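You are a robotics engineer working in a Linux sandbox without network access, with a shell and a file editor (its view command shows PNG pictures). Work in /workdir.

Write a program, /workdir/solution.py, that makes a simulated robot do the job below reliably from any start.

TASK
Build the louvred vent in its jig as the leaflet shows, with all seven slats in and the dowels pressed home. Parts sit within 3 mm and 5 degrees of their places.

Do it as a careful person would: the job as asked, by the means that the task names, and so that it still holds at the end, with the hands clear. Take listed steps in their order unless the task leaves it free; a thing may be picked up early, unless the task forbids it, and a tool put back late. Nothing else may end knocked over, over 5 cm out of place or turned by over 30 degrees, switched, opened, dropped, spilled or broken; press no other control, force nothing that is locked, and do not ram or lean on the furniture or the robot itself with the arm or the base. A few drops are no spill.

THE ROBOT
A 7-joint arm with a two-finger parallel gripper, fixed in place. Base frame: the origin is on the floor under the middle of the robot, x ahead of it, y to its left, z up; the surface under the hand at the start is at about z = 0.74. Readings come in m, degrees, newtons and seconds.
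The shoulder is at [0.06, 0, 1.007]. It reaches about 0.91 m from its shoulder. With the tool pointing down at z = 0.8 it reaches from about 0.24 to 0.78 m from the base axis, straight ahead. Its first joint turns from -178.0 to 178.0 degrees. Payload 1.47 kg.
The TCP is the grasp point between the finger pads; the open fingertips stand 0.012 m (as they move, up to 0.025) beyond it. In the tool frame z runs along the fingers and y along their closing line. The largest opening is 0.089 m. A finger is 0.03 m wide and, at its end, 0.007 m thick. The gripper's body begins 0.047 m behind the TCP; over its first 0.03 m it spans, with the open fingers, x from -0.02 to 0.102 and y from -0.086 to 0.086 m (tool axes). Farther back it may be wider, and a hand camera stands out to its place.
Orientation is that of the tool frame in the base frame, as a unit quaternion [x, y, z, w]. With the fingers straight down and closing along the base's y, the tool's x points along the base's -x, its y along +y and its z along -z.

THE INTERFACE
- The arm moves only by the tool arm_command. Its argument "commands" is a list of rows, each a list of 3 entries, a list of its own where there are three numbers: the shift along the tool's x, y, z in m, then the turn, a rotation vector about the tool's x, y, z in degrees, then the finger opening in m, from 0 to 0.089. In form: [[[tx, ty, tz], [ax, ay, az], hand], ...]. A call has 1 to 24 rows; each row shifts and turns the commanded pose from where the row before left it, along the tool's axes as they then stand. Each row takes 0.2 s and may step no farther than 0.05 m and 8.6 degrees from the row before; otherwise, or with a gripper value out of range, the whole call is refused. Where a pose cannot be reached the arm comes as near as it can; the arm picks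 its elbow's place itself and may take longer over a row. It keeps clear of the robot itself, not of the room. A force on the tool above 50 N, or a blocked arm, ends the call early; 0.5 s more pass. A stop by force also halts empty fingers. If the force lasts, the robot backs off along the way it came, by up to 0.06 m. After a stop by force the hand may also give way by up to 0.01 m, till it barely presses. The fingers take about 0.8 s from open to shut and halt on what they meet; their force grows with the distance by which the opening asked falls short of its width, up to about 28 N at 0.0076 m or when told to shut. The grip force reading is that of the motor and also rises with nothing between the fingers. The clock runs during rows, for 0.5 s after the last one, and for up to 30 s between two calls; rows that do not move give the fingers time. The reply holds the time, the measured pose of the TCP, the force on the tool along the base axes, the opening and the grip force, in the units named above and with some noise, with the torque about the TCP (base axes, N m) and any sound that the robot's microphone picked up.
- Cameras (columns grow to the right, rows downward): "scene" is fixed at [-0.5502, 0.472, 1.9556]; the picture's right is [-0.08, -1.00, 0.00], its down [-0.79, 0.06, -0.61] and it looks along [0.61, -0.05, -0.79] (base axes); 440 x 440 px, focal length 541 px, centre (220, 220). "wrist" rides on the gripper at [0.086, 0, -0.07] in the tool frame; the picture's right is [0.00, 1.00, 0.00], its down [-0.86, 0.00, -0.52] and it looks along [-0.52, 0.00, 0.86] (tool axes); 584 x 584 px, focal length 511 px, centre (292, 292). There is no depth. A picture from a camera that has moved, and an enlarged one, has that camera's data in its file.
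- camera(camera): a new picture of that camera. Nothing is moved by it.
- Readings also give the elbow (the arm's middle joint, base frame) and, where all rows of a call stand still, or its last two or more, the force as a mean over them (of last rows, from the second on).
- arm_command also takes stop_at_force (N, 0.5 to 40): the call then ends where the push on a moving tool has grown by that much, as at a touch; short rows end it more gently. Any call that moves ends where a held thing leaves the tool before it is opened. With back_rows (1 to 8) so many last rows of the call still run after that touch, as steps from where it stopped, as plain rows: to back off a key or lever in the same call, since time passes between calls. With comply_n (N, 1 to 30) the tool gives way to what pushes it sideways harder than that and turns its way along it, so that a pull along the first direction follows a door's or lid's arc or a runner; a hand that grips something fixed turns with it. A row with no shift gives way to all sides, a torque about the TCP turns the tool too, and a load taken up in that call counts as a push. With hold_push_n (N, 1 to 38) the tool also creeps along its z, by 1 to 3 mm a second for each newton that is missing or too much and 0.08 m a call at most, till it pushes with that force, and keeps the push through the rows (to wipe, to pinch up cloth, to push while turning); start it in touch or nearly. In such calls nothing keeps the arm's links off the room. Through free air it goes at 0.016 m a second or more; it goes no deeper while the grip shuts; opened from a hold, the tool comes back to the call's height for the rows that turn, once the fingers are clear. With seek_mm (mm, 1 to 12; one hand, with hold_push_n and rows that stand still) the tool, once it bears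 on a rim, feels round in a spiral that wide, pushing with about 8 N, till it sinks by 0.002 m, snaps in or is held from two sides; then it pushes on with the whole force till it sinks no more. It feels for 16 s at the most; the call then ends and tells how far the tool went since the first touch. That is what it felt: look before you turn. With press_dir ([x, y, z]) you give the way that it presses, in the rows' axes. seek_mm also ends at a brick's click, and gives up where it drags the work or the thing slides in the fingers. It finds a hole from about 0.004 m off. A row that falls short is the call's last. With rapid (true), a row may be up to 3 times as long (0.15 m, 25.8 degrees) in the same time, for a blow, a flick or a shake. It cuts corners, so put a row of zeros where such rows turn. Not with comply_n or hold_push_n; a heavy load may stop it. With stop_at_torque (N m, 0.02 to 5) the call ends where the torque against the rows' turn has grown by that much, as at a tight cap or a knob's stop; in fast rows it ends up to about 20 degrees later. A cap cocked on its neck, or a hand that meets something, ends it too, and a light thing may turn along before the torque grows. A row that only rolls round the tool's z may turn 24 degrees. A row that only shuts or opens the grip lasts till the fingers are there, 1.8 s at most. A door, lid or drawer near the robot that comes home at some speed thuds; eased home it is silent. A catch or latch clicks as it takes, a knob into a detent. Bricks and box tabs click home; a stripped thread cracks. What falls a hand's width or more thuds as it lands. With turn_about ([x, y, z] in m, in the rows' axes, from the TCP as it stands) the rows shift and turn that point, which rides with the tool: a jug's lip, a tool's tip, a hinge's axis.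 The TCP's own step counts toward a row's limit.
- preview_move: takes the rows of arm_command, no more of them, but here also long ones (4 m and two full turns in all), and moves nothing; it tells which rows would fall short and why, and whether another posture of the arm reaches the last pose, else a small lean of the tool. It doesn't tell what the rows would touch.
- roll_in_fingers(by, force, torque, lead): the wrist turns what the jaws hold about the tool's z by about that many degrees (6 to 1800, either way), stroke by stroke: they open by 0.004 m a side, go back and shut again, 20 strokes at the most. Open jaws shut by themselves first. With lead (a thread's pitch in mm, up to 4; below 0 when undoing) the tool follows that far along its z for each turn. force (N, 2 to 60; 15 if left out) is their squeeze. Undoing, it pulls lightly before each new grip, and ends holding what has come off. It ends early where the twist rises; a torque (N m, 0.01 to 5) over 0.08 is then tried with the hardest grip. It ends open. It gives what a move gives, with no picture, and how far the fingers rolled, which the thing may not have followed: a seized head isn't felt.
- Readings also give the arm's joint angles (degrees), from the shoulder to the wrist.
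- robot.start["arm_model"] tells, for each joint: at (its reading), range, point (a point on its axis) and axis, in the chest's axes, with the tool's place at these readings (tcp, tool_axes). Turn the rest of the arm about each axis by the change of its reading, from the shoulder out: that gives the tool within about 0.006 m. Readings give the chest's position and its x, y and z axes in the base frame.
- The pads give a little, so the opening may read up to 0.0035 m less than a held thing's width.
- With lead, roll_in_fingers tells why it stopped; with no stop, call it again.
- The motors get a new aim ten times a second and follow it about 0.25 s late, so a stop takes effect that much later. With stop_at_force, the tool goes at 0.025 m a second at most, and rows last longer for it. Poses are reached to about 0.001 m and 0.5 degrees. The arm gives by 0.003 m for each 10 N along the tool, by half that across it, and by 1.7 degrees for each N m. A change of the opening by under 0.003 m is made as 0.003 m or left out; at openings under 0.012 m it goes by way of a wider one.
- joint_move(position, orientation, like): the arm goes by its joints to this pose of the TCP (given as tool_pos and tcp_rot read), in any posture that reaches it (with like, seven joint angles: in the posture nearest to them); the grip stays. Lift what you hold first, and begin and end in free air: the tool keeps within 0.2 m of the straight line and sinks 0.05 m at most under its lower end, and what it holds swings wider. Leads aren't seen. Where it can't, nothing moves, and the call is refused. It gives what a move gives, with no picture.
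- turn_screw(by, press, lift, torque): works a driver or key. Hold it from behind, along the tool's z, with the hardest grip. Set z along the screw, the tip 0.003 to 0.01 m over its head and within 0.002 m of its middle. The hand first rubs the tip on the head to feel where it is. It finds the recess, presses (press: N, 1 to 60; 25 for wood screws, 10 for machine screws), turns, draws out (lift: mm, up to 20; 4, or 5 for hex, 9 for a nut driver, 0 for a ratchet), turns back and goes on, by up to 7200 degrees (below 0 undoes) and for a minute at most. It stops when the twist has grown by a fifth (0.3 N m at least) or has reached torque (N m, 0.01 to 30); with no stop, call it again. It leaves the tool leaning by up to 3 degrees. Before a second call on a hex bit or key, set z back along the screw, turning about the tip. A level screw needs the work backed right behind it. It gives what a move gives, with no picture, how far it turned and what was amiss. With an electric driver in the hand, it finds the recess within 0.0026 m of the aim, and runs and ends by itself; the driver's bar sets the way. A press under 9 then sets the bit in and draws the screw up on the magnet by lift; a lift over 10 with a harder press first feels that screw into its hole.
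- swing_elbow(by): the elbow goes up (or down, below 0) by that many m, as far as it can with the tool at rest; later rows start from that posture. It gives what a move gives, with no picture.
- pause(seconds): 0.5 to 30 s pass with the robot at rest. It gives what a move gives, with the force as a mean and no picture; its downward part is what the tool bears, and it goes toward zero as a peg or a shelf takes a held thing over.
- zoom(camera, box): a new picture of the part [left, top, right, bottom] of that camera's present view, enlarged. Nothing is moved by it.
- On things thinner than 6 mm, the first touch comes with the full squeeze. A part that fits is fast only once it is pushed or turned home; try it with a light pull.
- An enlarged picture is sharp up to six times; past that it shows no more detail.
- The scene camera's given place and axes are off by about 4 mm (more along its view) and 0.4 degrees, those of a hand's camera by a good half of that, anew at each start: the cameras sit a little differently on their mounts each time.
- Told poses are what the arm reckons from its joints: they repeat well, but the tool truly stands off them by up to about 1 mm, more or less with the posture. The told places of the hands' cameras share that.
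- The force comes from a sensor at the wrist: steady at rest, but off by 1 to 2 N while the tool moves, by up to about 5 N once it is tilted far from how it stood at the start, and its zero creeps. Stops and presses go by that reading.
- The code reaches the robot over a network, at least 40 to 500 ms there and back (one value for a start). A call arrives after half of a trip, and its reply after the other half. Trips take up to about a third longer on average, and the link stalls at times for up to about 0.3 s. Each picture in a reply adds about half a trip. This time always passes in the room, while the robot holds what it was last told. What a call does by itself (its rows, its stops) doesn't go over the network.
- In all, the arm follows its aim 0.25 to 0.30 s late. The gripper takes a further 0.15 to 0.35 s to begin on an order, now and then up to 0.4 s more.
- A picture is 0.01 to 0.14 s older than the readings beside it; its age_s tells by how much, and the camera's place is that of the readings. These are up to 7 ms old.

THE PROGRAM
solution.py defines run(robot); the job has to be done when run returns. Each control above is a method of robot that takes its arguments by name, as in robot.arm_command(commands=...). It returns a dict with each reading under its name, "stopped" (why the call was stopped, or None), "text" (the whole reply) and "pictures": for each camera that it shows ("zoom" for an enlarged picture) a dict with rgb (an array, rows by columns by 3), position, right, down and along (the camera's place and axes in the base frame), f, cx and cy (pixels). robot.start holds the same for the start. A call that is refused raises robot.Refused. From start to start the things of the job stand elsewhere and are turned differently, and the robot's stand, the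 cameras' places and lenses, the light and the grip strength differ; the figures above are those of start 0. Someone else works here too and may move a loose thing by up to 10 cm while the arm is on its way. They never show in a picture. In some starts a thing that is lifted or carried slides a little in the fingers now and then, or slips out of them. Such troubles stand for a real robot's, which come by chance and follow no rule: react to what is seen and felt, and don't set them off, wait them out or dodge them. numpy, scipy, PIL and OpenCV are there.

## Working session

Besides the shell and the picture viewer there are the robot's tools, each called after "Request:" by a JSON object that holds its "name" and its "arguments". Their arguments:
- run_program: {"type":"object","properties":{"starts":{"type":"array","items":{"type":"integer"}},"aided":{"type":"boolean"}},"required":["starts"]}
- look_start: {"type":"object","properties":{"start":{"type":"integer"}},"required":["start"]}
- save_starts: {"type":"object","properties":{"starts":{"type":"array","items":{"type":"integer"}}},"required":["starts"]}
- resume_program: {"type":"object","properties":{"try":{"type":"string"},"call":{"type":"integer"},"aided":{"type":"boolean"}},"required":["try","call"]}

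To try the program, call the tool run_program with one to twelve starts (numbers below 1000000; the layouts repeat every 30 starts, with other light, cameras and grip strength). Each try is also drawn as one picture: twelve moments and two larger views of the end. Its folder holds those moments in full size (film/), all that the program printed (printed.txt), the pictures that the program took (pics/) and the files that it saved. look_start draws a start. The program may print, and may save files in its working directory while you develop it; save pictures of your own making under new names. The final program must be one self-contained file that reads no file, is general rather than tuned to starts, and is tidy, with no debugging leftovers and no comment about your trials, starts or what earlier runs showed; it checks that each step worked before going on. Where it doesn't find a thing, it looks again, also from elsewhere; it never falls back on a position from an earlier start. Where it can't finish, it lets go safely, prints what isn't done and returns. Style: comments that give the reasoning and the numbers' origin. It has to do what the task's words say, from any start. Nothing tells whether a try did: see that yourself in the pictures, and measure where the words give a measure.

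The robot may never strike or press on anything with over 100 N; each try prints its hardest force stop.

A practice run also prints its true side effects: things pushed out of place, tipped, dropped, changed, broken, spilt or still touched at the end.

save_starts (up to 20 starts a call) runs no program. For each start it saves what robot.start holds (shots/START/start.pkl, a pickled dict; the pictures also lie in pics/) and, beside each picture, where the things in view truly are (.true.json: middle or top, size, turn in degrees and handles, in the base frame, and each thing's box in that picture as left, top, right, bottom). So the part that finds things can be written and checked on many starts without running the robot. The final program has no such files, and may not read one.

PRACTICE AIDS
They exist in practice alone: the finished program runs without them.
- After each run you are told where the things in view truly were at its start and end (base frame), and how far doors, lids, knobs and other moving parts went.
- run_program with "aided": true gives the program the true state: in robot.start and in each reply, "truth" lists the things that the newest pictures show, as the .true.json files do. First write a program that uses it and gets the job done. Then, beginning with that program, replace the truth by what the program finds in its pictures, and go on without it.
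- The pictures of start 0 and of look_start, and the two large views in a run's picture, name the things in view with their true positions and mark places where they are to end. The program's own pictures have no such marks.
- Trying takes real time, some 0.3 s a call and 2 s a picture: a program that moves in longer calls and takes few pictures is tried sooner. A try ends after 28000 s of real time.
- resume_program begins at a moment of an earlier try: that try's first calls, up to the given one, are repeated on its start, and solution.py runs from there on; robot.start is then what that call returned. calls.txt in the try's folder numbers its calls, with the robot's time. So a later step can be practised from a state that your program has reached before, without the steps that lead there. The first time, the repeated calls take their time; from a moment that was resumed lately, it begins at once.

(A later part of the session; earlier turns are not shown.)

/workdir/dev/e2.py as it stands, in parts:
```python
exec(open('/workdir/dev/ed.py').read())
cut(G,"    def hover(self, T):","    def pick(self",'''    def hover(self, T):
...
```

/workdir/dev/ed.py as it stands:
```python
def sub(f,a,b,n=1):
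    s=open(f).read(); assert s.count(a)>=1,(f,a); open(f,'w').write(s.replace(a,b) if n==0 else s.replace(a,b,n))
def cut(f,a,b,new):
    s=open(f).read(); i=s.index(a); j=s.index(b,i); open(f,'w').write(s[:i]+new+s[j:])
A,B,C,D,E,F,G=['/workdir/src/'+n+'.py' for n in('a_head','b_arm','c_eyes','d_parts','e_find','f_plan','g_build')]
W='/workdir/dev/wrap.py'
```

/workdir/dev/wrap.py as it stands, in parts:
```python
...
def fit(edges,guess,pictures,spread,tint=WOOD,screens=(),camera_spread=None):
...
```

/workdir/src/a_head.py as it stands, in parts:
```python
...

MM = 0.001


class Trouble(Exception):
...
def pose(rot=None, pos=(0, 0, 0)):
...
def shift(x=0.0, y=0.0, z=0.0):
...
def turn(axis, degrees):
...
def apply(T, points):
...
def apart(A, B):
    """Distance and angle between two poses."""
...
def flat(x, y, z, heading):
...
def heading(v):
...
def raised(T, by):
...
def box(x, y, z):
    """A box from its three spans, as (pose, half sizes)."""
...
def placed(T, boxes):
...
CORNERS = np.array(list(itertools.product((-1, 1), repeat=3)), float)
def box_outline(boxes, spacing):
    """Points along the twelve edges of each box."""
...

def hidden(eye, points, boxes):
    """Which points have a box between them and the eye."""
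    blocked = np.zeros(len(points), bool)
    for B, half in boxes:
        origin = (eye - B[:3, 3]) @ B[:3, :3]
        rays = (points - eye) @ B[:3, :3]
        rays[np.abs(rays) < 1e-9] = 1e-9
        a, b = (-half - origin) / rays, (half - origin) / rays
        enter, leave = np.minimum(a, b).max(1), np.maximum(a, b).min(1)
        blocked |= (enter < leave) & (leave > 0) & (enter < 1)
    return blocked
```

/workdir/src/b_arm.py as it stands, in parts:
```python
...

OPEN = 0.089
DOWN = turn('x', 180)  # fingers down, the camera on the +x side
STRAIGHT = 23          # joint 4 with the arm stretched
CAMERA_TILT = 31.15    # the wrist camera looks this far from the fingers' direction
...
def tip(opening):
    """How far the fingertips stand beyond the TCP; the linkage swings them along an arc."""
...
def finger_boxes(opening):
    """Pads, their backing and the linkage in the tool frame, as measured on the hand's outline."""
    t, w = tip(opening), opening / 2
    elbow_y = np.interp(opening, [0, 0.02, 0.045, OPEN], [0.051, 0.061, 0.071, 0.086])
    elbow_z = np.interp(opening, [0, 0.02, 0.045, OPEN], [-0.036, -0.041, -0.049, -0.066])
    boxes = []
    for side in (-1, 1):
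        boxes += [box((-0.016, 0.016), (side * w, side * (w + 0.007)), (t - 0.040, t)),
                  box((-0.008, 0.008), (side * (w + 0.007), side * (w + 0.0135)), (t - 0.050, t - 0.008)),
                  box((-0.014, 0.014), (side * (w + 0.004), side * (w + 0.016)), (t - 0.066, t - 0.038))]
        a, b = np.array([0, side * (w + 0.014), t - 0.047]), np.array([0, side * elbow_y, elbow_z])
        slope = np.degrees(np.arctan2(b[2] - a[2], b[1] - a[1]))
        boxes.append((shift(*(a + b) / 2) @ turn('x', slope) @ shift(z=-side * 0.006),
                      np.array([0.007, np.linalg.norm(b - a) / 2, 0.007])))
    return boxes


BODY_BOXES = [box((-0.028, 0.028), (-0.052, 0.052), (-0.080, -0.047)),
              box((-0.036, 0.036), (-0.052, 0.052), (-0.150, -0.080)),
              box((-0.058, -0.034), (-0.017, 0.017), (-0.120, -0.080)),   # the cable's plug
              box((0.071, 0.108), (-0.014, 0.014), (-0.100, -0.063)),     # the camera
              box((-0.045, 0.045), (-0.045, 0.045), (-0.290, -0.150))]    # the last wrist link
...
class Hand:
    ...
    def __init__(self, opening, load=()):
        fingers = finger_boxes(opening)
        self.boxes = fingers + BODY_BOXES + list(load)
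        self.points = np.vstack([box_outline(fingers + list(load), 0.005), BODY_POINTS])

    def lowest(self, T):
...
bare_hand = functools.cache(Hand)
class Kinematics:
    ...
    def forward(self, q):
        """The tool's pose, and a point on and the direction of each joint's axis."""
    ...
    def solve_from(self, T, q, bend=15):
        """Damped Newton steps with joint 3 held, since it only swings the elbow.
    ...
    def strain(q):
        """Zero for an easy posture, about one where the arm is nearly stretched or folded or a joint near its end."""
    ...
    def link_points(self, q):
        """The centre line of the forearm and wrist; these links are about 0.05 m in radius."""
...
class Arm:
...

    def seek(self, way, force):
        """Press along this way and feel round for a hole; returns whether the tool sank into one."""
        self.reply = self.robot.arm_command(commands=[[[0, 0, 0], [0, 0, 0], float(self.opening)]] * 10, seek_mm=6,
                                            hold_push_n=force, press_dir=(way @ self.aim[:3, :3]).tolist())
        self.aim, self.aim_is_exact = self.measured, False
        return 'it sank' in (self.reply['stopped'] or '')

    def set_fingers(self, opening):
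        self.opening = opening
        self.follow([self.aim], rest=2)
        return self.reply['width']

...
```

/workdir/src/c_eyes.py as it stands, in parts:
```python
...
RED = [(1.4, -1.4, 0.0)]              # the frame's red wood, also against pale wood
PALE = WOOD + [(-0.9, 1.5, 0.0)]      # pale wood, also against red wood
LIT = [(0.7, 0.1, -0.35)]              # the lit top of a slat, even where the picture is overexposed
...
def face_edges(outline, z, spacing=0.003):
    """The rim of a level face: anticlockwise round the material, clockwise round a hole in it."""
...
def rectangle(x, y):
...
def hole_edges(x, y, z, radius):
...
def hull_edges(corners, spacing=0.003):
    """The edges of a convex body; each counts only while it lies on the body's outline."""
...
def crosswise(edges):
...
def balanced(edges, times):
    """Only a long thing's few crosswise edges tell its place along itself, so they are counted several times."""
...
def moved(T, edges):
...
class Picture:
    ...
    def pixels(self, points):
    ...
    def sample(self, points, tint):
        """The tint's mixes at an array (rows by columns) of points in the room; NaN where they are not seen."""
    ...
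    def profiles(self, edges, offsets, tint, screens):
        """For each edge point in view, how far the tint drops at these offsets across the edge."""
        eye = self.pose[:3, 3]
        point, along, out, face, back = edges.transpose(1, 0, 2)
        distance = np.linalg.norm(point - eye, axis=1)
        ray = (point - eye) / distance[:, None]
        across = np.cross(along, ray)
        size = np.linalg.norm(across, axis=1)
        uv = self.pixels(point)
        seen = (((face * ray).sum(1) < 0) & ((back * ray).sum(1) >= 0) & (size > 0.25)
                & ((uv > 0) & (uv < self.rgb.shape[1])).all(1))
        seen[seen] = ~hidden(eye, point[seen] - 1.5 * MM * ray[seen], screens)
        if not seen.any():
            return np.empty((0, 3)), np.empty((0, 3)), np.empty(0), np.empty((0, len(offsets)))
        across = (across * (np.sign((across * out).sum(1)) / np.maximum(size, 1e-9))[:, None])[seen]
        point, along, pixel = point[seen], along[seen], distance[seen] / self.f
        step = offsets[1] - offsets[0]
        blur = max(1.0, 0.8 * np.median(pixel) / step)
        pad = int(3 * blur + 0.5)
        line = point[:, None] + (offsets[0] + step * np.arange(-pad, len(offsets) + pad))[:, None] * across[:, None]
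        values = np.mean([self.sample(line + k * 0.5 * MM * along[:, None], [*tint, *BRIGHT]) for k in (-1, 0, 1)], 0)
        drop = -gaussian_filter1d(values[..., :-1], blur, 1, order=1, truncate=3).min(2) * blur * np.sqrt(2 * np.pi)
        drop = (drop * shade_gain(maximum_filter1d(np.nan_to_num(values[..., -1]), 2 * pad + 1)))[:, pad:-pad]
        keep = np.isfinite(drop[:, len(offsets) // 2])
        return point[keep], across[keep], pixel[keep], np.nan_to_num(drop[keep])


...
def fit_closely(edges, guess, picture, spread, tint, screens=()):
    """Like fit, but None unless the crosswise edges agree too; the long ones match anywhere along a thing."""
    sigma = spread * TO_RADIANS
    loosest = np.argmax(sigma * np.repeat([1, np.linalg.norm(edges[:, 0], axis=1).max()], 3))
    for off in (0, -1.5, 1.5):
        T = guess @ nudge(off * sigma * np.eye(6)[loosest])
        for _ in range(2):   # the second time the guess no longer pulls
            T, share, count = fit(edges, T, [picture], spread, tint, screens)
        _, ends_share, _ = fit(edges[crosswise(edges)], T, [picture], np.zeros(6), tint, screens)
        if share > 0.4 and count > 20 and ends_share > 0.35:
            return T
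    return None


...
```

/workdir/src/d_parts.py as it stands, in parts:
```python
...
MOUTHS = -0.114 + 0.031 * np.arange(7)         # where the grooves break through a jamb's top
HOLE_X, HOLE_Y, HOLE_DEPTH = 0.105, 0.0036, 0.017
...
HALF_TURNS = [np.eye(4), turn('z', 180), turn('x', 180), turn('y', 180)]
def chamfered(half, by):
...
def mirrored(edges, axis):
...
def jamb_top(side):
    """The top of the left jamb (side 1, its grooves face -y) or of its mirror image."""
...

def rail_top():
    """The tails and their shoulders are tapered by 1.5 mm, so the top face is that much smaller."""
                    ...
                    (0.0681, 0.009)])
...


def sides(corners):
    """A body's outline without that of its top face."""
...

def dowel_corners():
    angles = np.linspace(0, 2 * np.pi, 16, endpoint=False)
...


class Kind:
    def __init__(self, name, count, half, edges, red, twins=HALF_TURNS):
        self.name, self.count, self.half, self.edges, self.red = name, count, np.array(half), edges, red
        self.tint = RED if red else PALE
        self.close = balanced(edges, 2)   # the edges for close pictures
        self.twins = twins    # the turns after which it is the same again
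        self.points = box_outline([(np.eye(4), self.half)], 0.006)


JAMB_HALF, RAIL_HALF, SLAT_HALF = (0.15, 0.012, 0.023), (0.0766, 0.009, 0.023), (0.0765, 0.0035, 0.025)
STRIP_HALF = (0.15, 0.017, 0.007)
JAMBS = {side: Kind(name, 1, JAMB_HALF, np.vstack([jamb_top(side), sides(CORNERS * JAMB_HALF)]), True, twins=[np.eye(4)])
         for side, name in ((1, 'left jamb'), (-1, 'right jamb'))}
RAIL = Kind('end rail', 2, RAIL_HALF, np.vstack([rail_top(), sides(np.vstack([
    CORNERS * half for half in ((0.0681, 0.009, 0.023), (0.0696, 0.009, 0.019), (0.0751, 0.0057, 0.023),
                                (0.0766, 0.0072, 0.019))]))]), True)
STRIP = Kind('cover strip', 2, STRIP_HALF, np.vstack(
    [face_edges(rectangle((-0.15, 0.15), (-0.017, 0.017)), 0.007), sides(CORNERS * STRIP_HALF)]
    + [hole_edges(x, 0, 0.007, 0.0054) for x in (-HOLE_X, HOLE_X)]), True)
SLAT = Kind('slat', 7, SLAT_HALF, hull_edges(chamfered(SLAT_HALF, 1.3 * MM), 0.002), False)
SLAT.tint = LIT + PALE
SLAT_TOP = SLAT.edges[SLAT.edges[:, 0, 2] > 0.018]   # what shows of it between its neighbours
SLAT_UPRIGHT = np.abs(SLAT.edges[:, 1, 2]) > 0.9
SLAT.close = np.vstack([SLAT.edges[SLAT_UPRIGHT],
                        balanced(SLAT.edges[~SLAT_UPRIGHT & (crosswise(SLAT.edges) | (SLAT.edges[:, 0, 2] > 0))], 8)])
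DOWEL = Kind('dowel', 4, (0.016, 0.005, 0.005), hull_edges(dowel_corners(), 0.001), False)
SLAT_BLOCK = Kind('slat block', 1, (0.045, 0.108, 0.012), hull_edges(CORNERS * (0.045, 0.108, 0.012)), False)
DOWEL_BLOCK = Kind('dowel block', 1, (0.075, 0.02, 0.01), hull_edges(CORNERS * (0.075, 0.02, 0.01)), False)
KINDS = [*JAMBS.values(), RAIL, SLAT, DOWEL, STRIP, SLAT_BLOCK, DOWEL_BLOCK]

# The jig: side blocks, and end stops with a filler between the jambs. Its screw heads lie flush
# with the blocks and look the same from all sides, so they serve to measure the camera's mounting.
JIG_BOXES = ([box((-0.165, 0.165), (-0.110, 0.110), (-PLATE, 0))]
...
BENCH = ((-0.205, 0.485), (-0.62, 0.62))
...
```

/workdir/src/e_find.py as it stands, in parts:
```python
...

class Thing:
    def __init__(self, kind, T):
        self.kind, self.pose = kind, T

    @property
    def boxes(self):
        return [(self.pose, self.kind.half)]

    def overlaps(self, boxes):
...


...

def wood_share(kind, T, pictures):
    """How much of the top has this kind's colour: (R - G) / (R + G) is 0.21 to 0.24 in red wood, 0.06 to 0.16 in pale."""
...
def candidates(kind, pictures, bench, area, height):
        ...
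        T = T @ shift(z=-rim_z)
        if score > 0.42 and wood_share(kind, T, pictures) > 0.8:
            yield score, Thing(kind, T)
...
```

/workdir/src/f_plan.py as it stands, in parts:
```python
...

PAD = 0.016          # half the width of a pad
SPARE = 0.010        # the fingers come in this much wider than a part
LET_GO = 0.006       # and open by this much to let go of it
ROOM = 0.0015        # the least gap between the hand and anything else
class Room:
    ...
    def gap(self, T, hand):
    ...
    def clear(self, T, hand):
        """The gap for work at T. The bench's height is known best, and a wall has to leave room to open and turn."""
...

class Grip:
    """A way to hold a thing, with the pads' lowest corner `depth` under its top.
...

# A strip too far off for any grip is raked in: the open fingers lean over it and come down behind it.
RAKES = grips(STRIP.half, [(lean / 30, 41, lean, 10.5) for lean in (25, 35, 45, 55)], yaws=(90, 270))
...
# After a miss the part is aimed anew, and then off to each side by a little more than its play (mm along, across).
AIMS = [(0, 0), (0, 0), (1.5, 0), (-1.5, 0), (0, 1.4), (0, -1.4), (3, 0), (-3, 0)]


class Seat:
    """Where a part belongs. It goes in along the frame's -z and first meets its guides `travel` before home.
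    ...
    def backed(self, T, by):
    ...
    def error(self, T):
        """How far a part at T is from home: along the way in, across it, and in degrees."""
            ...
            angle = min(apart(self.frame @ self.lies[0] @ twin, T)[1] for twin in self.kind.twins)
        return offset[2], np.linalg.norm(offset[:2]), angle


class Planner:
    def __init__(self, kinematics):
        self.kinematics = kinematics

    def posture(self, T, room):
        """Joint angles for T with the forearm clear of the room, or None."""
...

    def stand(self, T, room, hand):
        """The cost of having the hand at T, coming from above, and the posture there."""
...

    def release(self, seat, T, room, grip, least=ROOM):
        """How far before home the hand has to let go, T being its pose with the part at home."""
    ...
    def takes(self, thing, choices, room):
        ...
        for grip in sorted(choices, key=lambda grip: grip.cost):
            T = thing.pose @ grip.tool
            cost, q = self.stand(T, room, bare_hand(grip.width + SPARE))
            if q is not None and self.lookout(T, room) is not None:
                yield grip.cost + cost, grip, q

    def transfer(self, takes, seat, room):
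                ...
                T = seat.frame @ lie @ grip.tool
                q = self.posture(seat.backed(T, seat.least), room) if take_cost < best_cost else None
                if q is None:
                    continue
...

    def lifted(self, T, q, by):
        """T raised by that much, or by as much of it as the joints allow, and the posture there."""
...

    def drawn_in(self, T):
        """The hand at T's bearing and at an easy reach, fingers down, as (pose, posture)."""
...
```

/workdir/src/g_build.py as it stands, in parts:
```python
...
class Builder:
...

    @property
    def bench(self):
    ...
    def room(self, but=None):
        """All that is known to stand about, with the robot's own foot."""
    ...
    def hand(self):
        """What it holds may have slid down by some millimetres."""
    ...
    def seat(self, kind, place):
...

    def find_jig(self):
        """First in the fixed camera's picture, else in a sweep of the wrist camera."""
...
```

View /workdir/runs/025_start8/film.png

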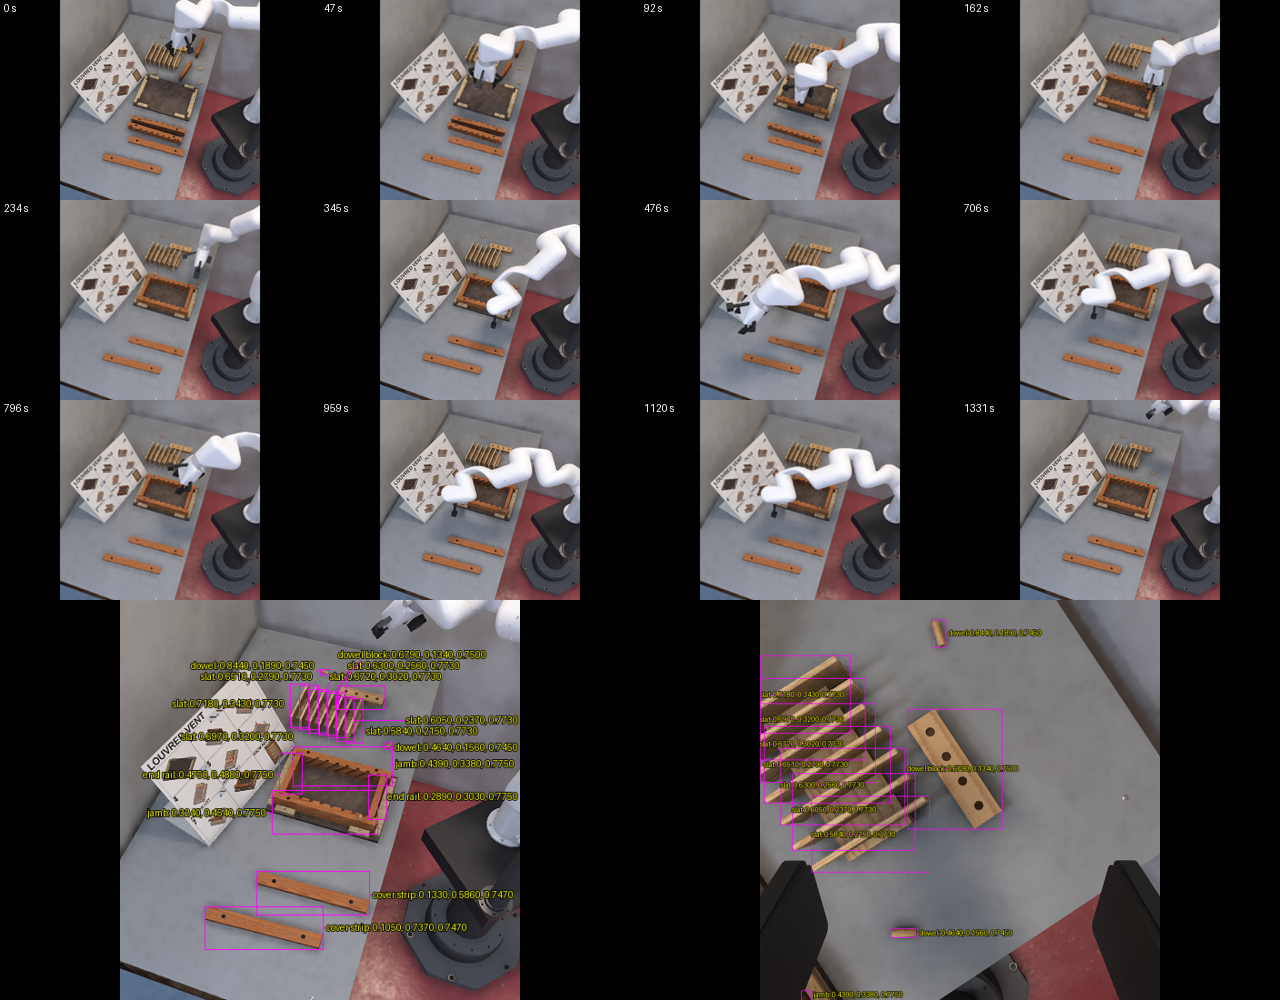

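```bash
cd /workdir && cp -r src src_bak25 && python - <<'EOF'
exec(open('dev/ed.py').read())
# ---- head
s=open(A).read(); i=s.index('def hidden(')
open(A,'w').write(s[:i]+'''def first_hit(eye, rays, boxes):
    """How far along each ray, in its own lengths, it first meets a box; infinite if it meets none."""
    first = np.full(len(rays), np.inf)
    for B, half in boxes:
        origin, along = (eye - B[:3, 3]) @ B[:3, :3], rays @ B[:3, :3]
        along[np.abs(along) < 1e-9] = 1e-9
        a, b = (-half - origin) / along, (half - origin) / along
        enter, leave = np.minimum(a, b).max(1), np.maximum(a, b).min(1)
        first = np.where((enter < leave) & (leave > 0), np.minimum(first, enter), first)
    return first
''')
sub(C,"seen[seen] = ~hidden(eye, point[seen] - 1.5 * MM * ray[seen], screens)","seen[seen] = first_hit(eye, ray[seen], screens) > distance[seen] - 1.5 * MM")
sub(C,'''        _, ends_share, _ = fit(edges[crosswise(edges)], T, [picture], np.zeros(6), tint, screens)
        if share > 0.4 and count > 20 and ends_share > 0.35:''','''        _, ends_share, _ = fit(edges[crosswise(edges)], T, [picture], np.zeros(6), tint, screens)
        if share > 0.4 and count > 20 and (ends_share > 0.35 or not spread[0]):''')
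# ---- arm
sub(B,"OPEN = 0.089\n","OPEN = 0.089\nPAD = 0.015            # half the width of a pad\n")
sub(B,"box((-0.016, 0.016), (side * w","box((-PAD, PAD), (side * w")
cut(B,"    def seek(self","    def set_fingers","")
sub(F,"PAD = 0.016          # half the width of a pad\n","")
# ---- parts
cut(D,"def rail_top():","def dowel_corners","""def jamb_marks(side):
    \"\"\"What tells a jamb's faces apart: the mouths and holes in its top and the grooves in its inner face.\"\"\"
    top = jamb_top(1)
    top = top[(np.abs(top[:, 0, 0]) < 0.121) & (np.abs(top[:, 0, 1]) < 0.0115)]
    grooves = [face_edges([(x - 0.00545, 0.023), (x + 0.00545, 0.023), (x + 0.0414, -0.013), (x + 0.036, -0.0184)], 0.012)
               for x in MOUTHS]
    edges = np.vstack([top, moved(turn('x', 90), np.vstack(grooves)[::3])])
    return edges if side > 0 else mirrored(edges, 1)


def rail_top():
    \"\"\"The tails and their shoulders are tapered by 1.5 mm, so the top face is that much smaller.\"\"\"
    end = np.array([(0.0681, -0.009), (0.0681, -0.0034), (0.0751, -0.0057), (0.0751, 0.0057), (0.0681, 0.0034),
                    (0.0681, 0.009)])
    return face_edges(np.vstack([end, -end]), 0.023, 0.002)


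def strip_top():
    return np.vstack([face_edges(rectangle((-0.15, 0.15), (-0.017, 0.017)), 0.007)]
                     + [hole_edges(x, 0, 0.007, 0.0054) for x in (-HOLE_X, HOLE_X)])


""")
cut(D,"class Kind:","# The jig: side blocks",'''class Kind:
    """A sort of thing. The corners span its body; top holds the edges of a top face that stands out from the sides."""

    def __init__(self, name, count, corners, red=False, top=None, twins=HALF_TURNS, spacing=0.003):
        self.name, self.count, self.half, self.red = name, count, corners.max(0), red
        self.twins = twins   # the turns after which it is the same again
        self.tint = RED if red else PALE
        self.outline = hull_edges(corners, spacing)
        self.edges = self.outline if top is None else np.vstack([top, self.outline[self.outline[:, 3, 2] < 0.99]])
        self.close = balanced(self.edges, 2)   # the edges for close pictures
        self.points = box_outline([(np.eye(4), self.half)], 0.006)


JAMB_HALF, SLAT_HALF = (0.15, 0.012, 0.023), (0.0765, 0.0035, 0.025)
JAMBS = {side: Kind(name, 1, CORNERS * JAMB_HALF, True, jamb_top(side), twins=[np.eye(4)])
         for side, name in ((1, 'left jamb'), (-1, 'right jamb'))}
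RAIL = Kind('end rail', 2, np.vstack([CORNERS * half for half in (
    (0.0681, 0.009, 0.023), (0.0696, 0.009, 0.019), (0.0751, 0.0057, 0.023), (0.0766, 0.0072, 0.019))]), True, rail_top())
STRIP = Kind('cover strip', 2, CORNERS * (0.15, 0.017, 0.007), True, strip_top())
DOWEL = Kind('dowel', 4, dowel_corners(), spacing=0.001)
SLAT = Kind('slat', 7, chamfered(SLAT_HALF, 1.3 * MM), spacing=0.002)
SLAT.tint = LIT + PALE
SLAT_TOP = SLAT.edges[SLAT.edges[:, 0, 2] > 0.018]   # what shows of it between its neighbours
SLAT_UPRIGHT = np.abs(SLAT.edges[:, 1, 2]) > 0.9
SLAT.close = np.vstack([SLAT.edges[SLAT_UPRIGHT],
                        balanced(SLAT.edges[~SLAT_UPRIGHT & (crosswise(SLAT.edges) | (SLAT.edges[:, 0, 2] > 0))], 8)])
SLAT_BLOCK = Kind('slat block', 1, CORNERS * (0.045, 0.108, 0.012))
DOWEL_BLOCK = Kind('dowel block', 1, CORNERS * (0.075, 0.02, 0.01))
PARTS = [*JAMBS.values(), STRIP, RAIL, SLAT, DOWEL]
KINDS = PARTS + [SLAT_BLOCK, DOWEL_BLOCK]

''')
# ---- finder
cut(E,"class Thing:","    @property",'''class Thing:
    def __init__(self, kind, T, stray=False):
        self.kind, self.pose = kind, T
        self.stray = stray   # it has fallen and may lie any way up
        self.short = 0.0     # how far it stays before home, once it is built in

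''')
cut(E,"def wood_share(","def find_jig(",'''def wood_like(rgb, red, camera):
    """Which of these balanced colours may be red wood, or pale wood.

    (R - G) / (R + G) is 0.21 to 0.24 in red wood and 0.06 to 0.16 in pale; where red is overexposed it does not tell.
    """
    r, g, b = np.moveaxis(rgb, -1, 0) + 1
    return ((r - b) / (r + b) > 0.15) & ((((r - g) / (r + g) > 0.185) == red) | (r > 250 * camera.gain[0]))


def wood_share(kind, T, half, pictures):
    """How much of the top of a box at T has this kind's colour."""
    u, v = np.meshgrid(np.linspace(-0.9, 0.9, 30), [-0.4, 0.14, 0.4])
    points = apply(T, np.dstack([u, v, np.ones_like(u)]) * half)
    rgb = np.vstack([picture.sample(points, np.eye(3)).reshape(-1, 3) for picture in pictures])
    rgb, camera = rgb[np.isfinite(rgb[:, 0])], pictures[0].camera
    return (wood_like(rgb, kind.red, camera) | (rgb[:, 0] > 249 * camera.gain[0])).mean() if len(rgb) else 0.0


''')
sub(E,"wood_share(kind, T, pictures) > 0.8","wood_share(kind, T, half, pictures) > 0.8")
open(E,'a').write('''

class Leftovers:
    """The wood in the pictures that no known thing accounts for, in which to find a part that has fallen.

    A pixel counts 1 if it may be such a part, -1 if it cannot be, and 0 if it may as well be something known.
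    """

    def __init__(self, pictures, red, bench, alike, unlike):
        self.bench, self.views = bench, []
        alike = [(B, half + 1.5 * MM) for B, half in alike]
        top = placed(bench, [box(*BENCH, (-0.01, 0))])
        for picture in pictures:
            rgb = cv2.blur(picture.rgb, (3, 3))[::2, ::2] * picture.camera.gain
            rays = (np.indices(rgb.shape[:2]).reshape(2, -1)[::-1].T * 2 - picture.middle) / picture.f
            rays = np.c_[rays, np.ones(len(rays))] @ picture.pose[:3, :3].T
            to_alike, to_unlike, to_bench = (first_hit(picture.pose[:3, 3], rays, boxes).reshape(rgb.shape[:2])
                                             for boxes in (alike, unlike, top))
            wood = wood_like(rgb, red, picture.camera) & (rgb[..., 0] - rgb[..., 2] > 25)
            known = (np.isfinite(to_alike) | np.isinf(to_bench)
                     | np.isfinite(to_unlike) & wood_like(rgb, not red, picture.camera))
            value = np.where(wood, 1 - known, -1) * np.isfinite(rgb[..., 0])
            self.views.append((picture, np.pad(value, 1), np.pad(np.min([to_alike, to_unlike, to_bench], 0), 1)))

    def values(self, points):
        """For each picture: its camera's place, and what it holds at these points, 0 where they are hidden."""
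        for picture, value, depth in self.views:
            column, row = np.moveaxis(np.clip(picture.pixels(points) / 2 + 1.5, 0, len(value) - 1).astype(int), -1, 0)
            eye, ahead = picture.pose[:3, 3], picture.pose[:3, 2]
            yield eye, value[row, column] * ((points - eye) @ ahead < depth[row, column] + 3 * MM)

    def cover(self, half, turns, places):
        """For each pose of a box, the counts summed over its silhouettes, in units of its largest face."""
        normals = np.vstack([np.eye(3), -np.eye(3)])
        areas = half.prod() / np.tile(half, 2) / (half.prod() / half.min())
        faces = np.repeat(np.arange(6), np.ceil(36 * areas).astype(int))
        spread = (np.outer(np.arange(len(faces)), (0.8192, 0.6710, 0.5497)) % 1) * 2 - 1   # an even scatter
        points = np.where(normals[faces], normals[faces], spread) * half
        weights = (areas / np.bincount(faces))[faces]
        total = np.zeros(len(places))
        for eye, value in self.values(points @ turns.transpose(0, 2, 1) + places[:, None]):
            toward = np.einsum('ti,tij->tj', eye - places, turns) / np.linalg.norm(eye - places, axis=1)[:, None]
            total += (np.maximum(toward @ normals.T, 0)[:, faces] * value) @ weights
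        return total

    def search(self, half, guesses, anywhere=True):
        """The pose in which a box covers the most, near one of the guesses or anywhere on the bench, and that cover."""
        rng, poses = np.random.default_rng(0), [T @ turn('x', a) for T in guesses for a in range(0, 180, 15)]
        if anywhere:
            points = apply(self.bench, rng.uniform(*np.array([*BENCH, (0, 0.075)]).T, (400000, 3)))
            values = np.array([value for _, value in self.values(points)])
            points = points[(values.sum(0) > 1) & (values.sum(0) > 0.6 * np.abs(values).sum(0))]
            pairs = points[rng.integers(len(points), size=(30000, 2))] if len(points) else np.empty((0, 2, 3))
            length = np.linalg.norm(pairs[:, 1] - pairs[:, 0], axis=1)
            for a, b in pairs[(length > half[0] / 2) & (length < 2 * half[0])][:2500]:
                pitch = np.degrees(np.arcsin((a - b)[2] / np.linalg.norm(b - a)))
                poses.append(flat(*(a + b) / 2, heading(b - a)) @ turn('y', pitch) @ turn('x', rng.uniform(0, 180)))
        if not poses:
            return None, 0.0
        turns, places = np.array(poses)[:, :3, :3], np.array(poses)[:, :3, 3]
        spread = np.array([half[0] / 6, 0.006, 0.006, 0.35, 0.008 / half[0], 0.008 / half[0]])
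        for scatter in np.r_[np.geomspace(1, 0.05, 16), 0]:
            cover = self.cover(half, turns, places)
            best = np.resize(np.argsort(-cover)[:40], 600)
            steps = rng.normal(size=(600, 6)) * spread * scatter * (rng.random((600, 6)) < 0.6)
            steps[:40] = 0
            places = places[best] + np.einsum('tij,tj->ti', turns[best], steps[:, :3])
            turns = turns[best] @ Rotation.from_rotvec(steps[:, 3:]).as_matrix()
        return pose(turns[0], places[0]), cover.max()


def right_way_up(kind, T, pictures, screens):
    """Of the poses that fill the same box as T: the one that a jamb's marks show, else the most upright."""
    if kind is DOWEL:
        return T @ turn('x', np.degrees(np.arctan2(-T[2, 1], T[2, 2])))
    poses = [T @ twin for twin in HALF_TURNS]
    for side, jamb in JAMBS.items():
        if kind is jamb:
            return max(poses, key=lambda T: fit(jamb_marks(side), T, pictures, [MM, 0, 0, 0, 0, 0], RED, screens)[2])
    return max(poses, key=lambda T: T[2, 2])


def settled(kind, T, level):
    """T made exact if it is that of a part lying on the bench."""
    heights = np.sort(apply(T, CORNERS * kind.half)[:, 2]) - level
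    if np.abs(heights[:4]).max() > 3 * MM or abs(T[2, 0]) > 0.5:
        return T
    roll = turn('x', 90 * np.round(np.degrees(np.arctan2(T[2, 1], T[2, 2])) / 90))
    return flat(*T[:2, 3], level + np.abs(roll[2, :3]) @ kind.half, heading(T[:3, 0])) @ roll
''')
# ---- planning
cut(F,"class Grip:","# A strip too far off",'''@functools.cache
def close_edges(kind, roll):
    """A kind's edges for close pictures from the side that this roll turns up, in that side's frame."""
    return moved(turn('x', -roll), balanced(kind.outline, 4)) if roll else kind.close


class Grip:
    """A way to hold a thing, with the pads' lowest corner `depth` under its top.

    The hand is turned by `yaw` against the thing; at 0 the fingers close along its y and the camera is
    on its +x side. The pads lie `offset` from its middle toward the camera's side. `lean` tips the fingers
    that way, which lifts the camera. With a `roll` about its length, another of its faces counts as its top.
    `cost` ranks the grips of one kind.
    """

    def __init__(self, kind, cost, offset, lean, depth, yaw, roll):
        self.cost, self.lean, self.face, self.edges = cost, lean, turn('x', roll), close_edges(kind, roll)
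        self.way = self.face[:3, 2]
        self.half = half = np.abs(kind.half @ self.face[:3, :3])
        self.width = 2 * half[0 if yaw % 180 else 1]
        self.loose = max(self.width + LET_GO, 0.0125)   # narrower openings go by way of a wider one
        a = np.radians(lean)
        tips = shift(offset + PAD * np.cos(a) * np.clip(lean / 45, -1, 1), 0, half[2] - depth + PAD * abs(np.sin(a)))
        self.tool = self.face @ turn('z', yaw) @ tips @ DOWN @ turn('y', lean) @ shift(z=-tip(self.width))
        self.pivot = apply(turn('z', yaw), (offset, 0, half[2] - depth / 2))   # in the face's frame


def grips(kind, choices, yaws=(0, 180), rolls=(0,)):
    """choices are (cost, offset, lean, depth) in mm and degrees."""
    return [Grip(kind, cost, offset * MM, lean, depth * MM, yaw, roll)
            for cost, offset, lean, depth in choices for yaw in yaws for roll in rolls]


def carrying(kind, offsets, depths, rolls=(0,)):
    """Grips that only have to carry a thing; the best is upright, deep and over the middle."""
    return grips(kind, [(abs(offset) / max(offsets) + abs(lean) / 30 + i / 2, offset, lean, depth)
                        for offset in sorted({*offsets, *(-offset for offset in offsets)})
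                        for i, depth in enumerate(depths) for lean in (0, 15, -15, 30, -30, 45, 60)], rolls=rolls)


# A dowel close by the jig, or far off and lying crosswise, can only be taken by its ends.
CARRYING_GRIPS = {
    **{kind: carrying(kind, (0, 30, 60, 90), (28, 18)) for kind in JAMBS.values()},
    RAIL: carrying(RAIL, (0, 20, 40, 58), (28, 14)),
    SLAT: carrying(SLAT, (0, 25, 50), (18,)),
    DOWEL: carrying(DOWEL, (0, 9), (9.2, 8.2)) + grips(DOWEL, [(1.2, offset, 0, 9.2) for offset in (20, -20)]) + grips(
        DOWEL, [(0.8, 0, 0, 9.2), (1.1, 11, 0, 9.2), (1.1, -11, 0, 9.2), (1.4, 2, 20, 9.2), (1.4, -2, -20, 9.2),
                (1.8, 0, 33, 9.2), (2.3, 0, 45, 9.2), (2.8, 2, 60, 9.2), (3, 0, 0, 8.2)], yaws=(90, 270)),
    STRIP: carrying(STRIP, (0, 40, 80), (11.5,)),
}

# For parts that have fallen over. The shallower grips stay above the jig's plate or a strip close by.
FALLEN_GRIPS = {
    **{kind: carrying(kind, (0, 30, 70), (20, 8.5), (90, 270)) + carrying(kind, (0, 30, 70), (28, 18), (180,))
       for kind in JAMBS.values()},
    RAIL: carrying(RAIL, (0, 25, 55), (15, 8), (90, 270)),
    SLAT: carrying(SLAT, (0, 25, 50, 70), (6.2, 5.3), (90, 270)),
    DOWEL: [],
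    STRIP: carrying(STRIP, (0, 40, 80), (28, 18), (90, 270)),
}

''')
for k in ('STRIP','RAIL','SLAT','DOWEL'): sub(F,'grips(%s.half,'%k,'grips(%s,'%k,0)
sub(F,"""(3, 0), (-3, 0)]
""","""(3, 0), (-3, 0)]
# A dowel's chamfer finds its hole from 1.9 mm off (mm toward the camera, and aside).
DOWEL_AIMS = [(0, 0), (-2.4, 0), (2.4, 0), (0, 2.2), (0, -2.2), (-4.6, 0), (4.6, 0)]
""")
sub(F,'''        return offset[2], np.linalg.norm(offset[:2]), angle
''','''        return offset[2], np.linalg.norm(offset[:2]), angle

    def guides(self, T):
        """Whether a part at T is in so far that it can be left to itself or pressed home."""
        along, across, angle = self.error(T)
        return along < self.least + 0.003 and across < 0.004 and angle < (12 if self.kind is DOWEL else 2.5)
''')
cut(F,"    def stand(self","    def release(",'''    def stand(self, T, way, room, hand):
        """The cost of having the hand at T, which it leaves along `way`, and the posture there."""
        q = self.posture(T, room)
        if q is None or self.kinematics.solve_from(raised(T, 0.03), q) is None:
            return np.inf, None
        least = min(room.clear(shift(*by * way) @ T, hand) for by in (0, 0.01, 0.025))
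        if least < ROOM:
            return np.inf, None
        return self.kinematics.strain(q) + max(0, 0.006 - least) / 0.004, q

    def lookout(self, T, way, room):
        """A pose 65 mm from T along `way` for the open hand, a little aside where reach or room ask for it; or None."""
        inward = self.kinematics.bearing(T[:3, 3]) + 180
        for by, aside in [(0, 0), *itertools.product((0.02, 0.04), (0, 45, -45, 90, -90, 180))]:
            over = shift(*by * turn('z', inward + aside)[:3, 0] + 0.065 * way) @ T
            if self.posture(over, room) is not None and room.gap(over, bare_hand(OPEN)) > 0.012:
                return over
        return None

''')
sub(F,'''            T = thing.pose @ grip.tool
            cost, q = self.stand(T, room, bare_hand(grip.width + SPARE))
            if q is not None and self.lookout(T, room) is not None:
                yield grip.cost + cost, grip, q
''','''            T, way = thing.pose @ grip.tool, thing.pose[:3, :3] @ grip.way
            if T[2, 2] < -0.3:   # fingers that point farther up would take the wrist down to the bench
                cost, q = self.stand(T, way, room, bare_hand(grip.width + SPARE))
                if q is not None and self.lookout(T, way, room) is not None:
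                    yield grip.cost + cost, grip, q
''')
sub(F,'''                q = self.posture(seat.backed(T, seat.least), room) if take_cost < best_cost else None
''','''                q = self.posture(seat.backed(T, seat.least), room) if take_cost < best_cost and T[2, 2] < -0.3 else None
''')
cut(F,"    def lifted(self","    def drawn_in",'''    def shifted(self, T, q, by):
        """T shifted by that vector, or by as much of it as the joints allow, and the posture there."""
        for part in (1, 0.75, 0.5, 0.25)[:4 * by.any()]:
            solved = self.kinematics.solve_from(shift(*part * by) @ T, q)
            if solved is not None:
                return shift(*part * by) @ T, solved
        return T, q

    def leg(self, start, goal, room, hand, height):
        """Up, across in an even sweep of the joints, and down, at the lowest clear level `height` or more above the bench.

        start and goal are (pose, posture). Returns the poses on the way, or None.
        """
        kinematics = self.kinematics
        ends = [(kinematics.bearing(T[:3, 3]), kinematics.radius(T[:3, 3])) for T, _ in (start, goal)]
        for level in room.level + height + np.array([0, 0.015, 0.03, 0.05, 0.08, 0.12, 0.17, 0.22, 0.27]):
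            def lifted(T, q):
                return self.shifted(T, q, UP * max(0, level - hand.lowest(T)))

            (A, qa), (B, qb) = lifted(*start), lifted(*goal)
            count = int(max(np.abs(qb - qa).max() / 6.5, apart(A, B)[0] / 0.035, apart(A, B)[1] / 7.5)) + 1
            sweep = []
            for q, (bearing, radius) in zip(np.linspace(qa, qb, count + 1)[1:-1], np.linspace(*ends, count + 1)[1:]):
                T = kinematics.forward(q)[0]
                if hand.loaded:   # a turning wrist would swing the load out over the bench's edge, so keep it on an arc
                    T, q = self.shifted(T, q, apply(flat(*kinematics.shoulder[:2], T[2, 3], bearing), (radius, 0, 0)) - T[:3, 3])
                T, q = lifted(T, q)
                if (room.gap(T, hand) < 0.012 or hand.lowest(T) < room.level + 0.03
                        or gap(kinematics.link_points(q), room.boxes) < 0.045):
                    break
                sweep.append(T)
            else:
                if count == 1 or min(room.gap(T, hand) for T in (A, B)) > 0.008:
                    # The arm lags its aim and would cut the corners without a still row at each.
                    return [A, A] * int(A is not start[0]) + sweep + [B, B] * int(B is not goal[0]) + [goal[0]]
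        return None

''')
sub(A,"MM = 0.001\n","MM = 0.001\nUP = np.array([0, 0, 1.0])\n")
sub(B,"        self.boxes = fingers + BODY_BOXES + list(load)\n","        self.loaded, self.boxes = bool(load), fingers + BODY_BOXES + list(load)\n")
EOF
grep -n "RAIL_HALF\|STRIP_HALF\|sides(" src/*.py
```

```text
(no output)
```

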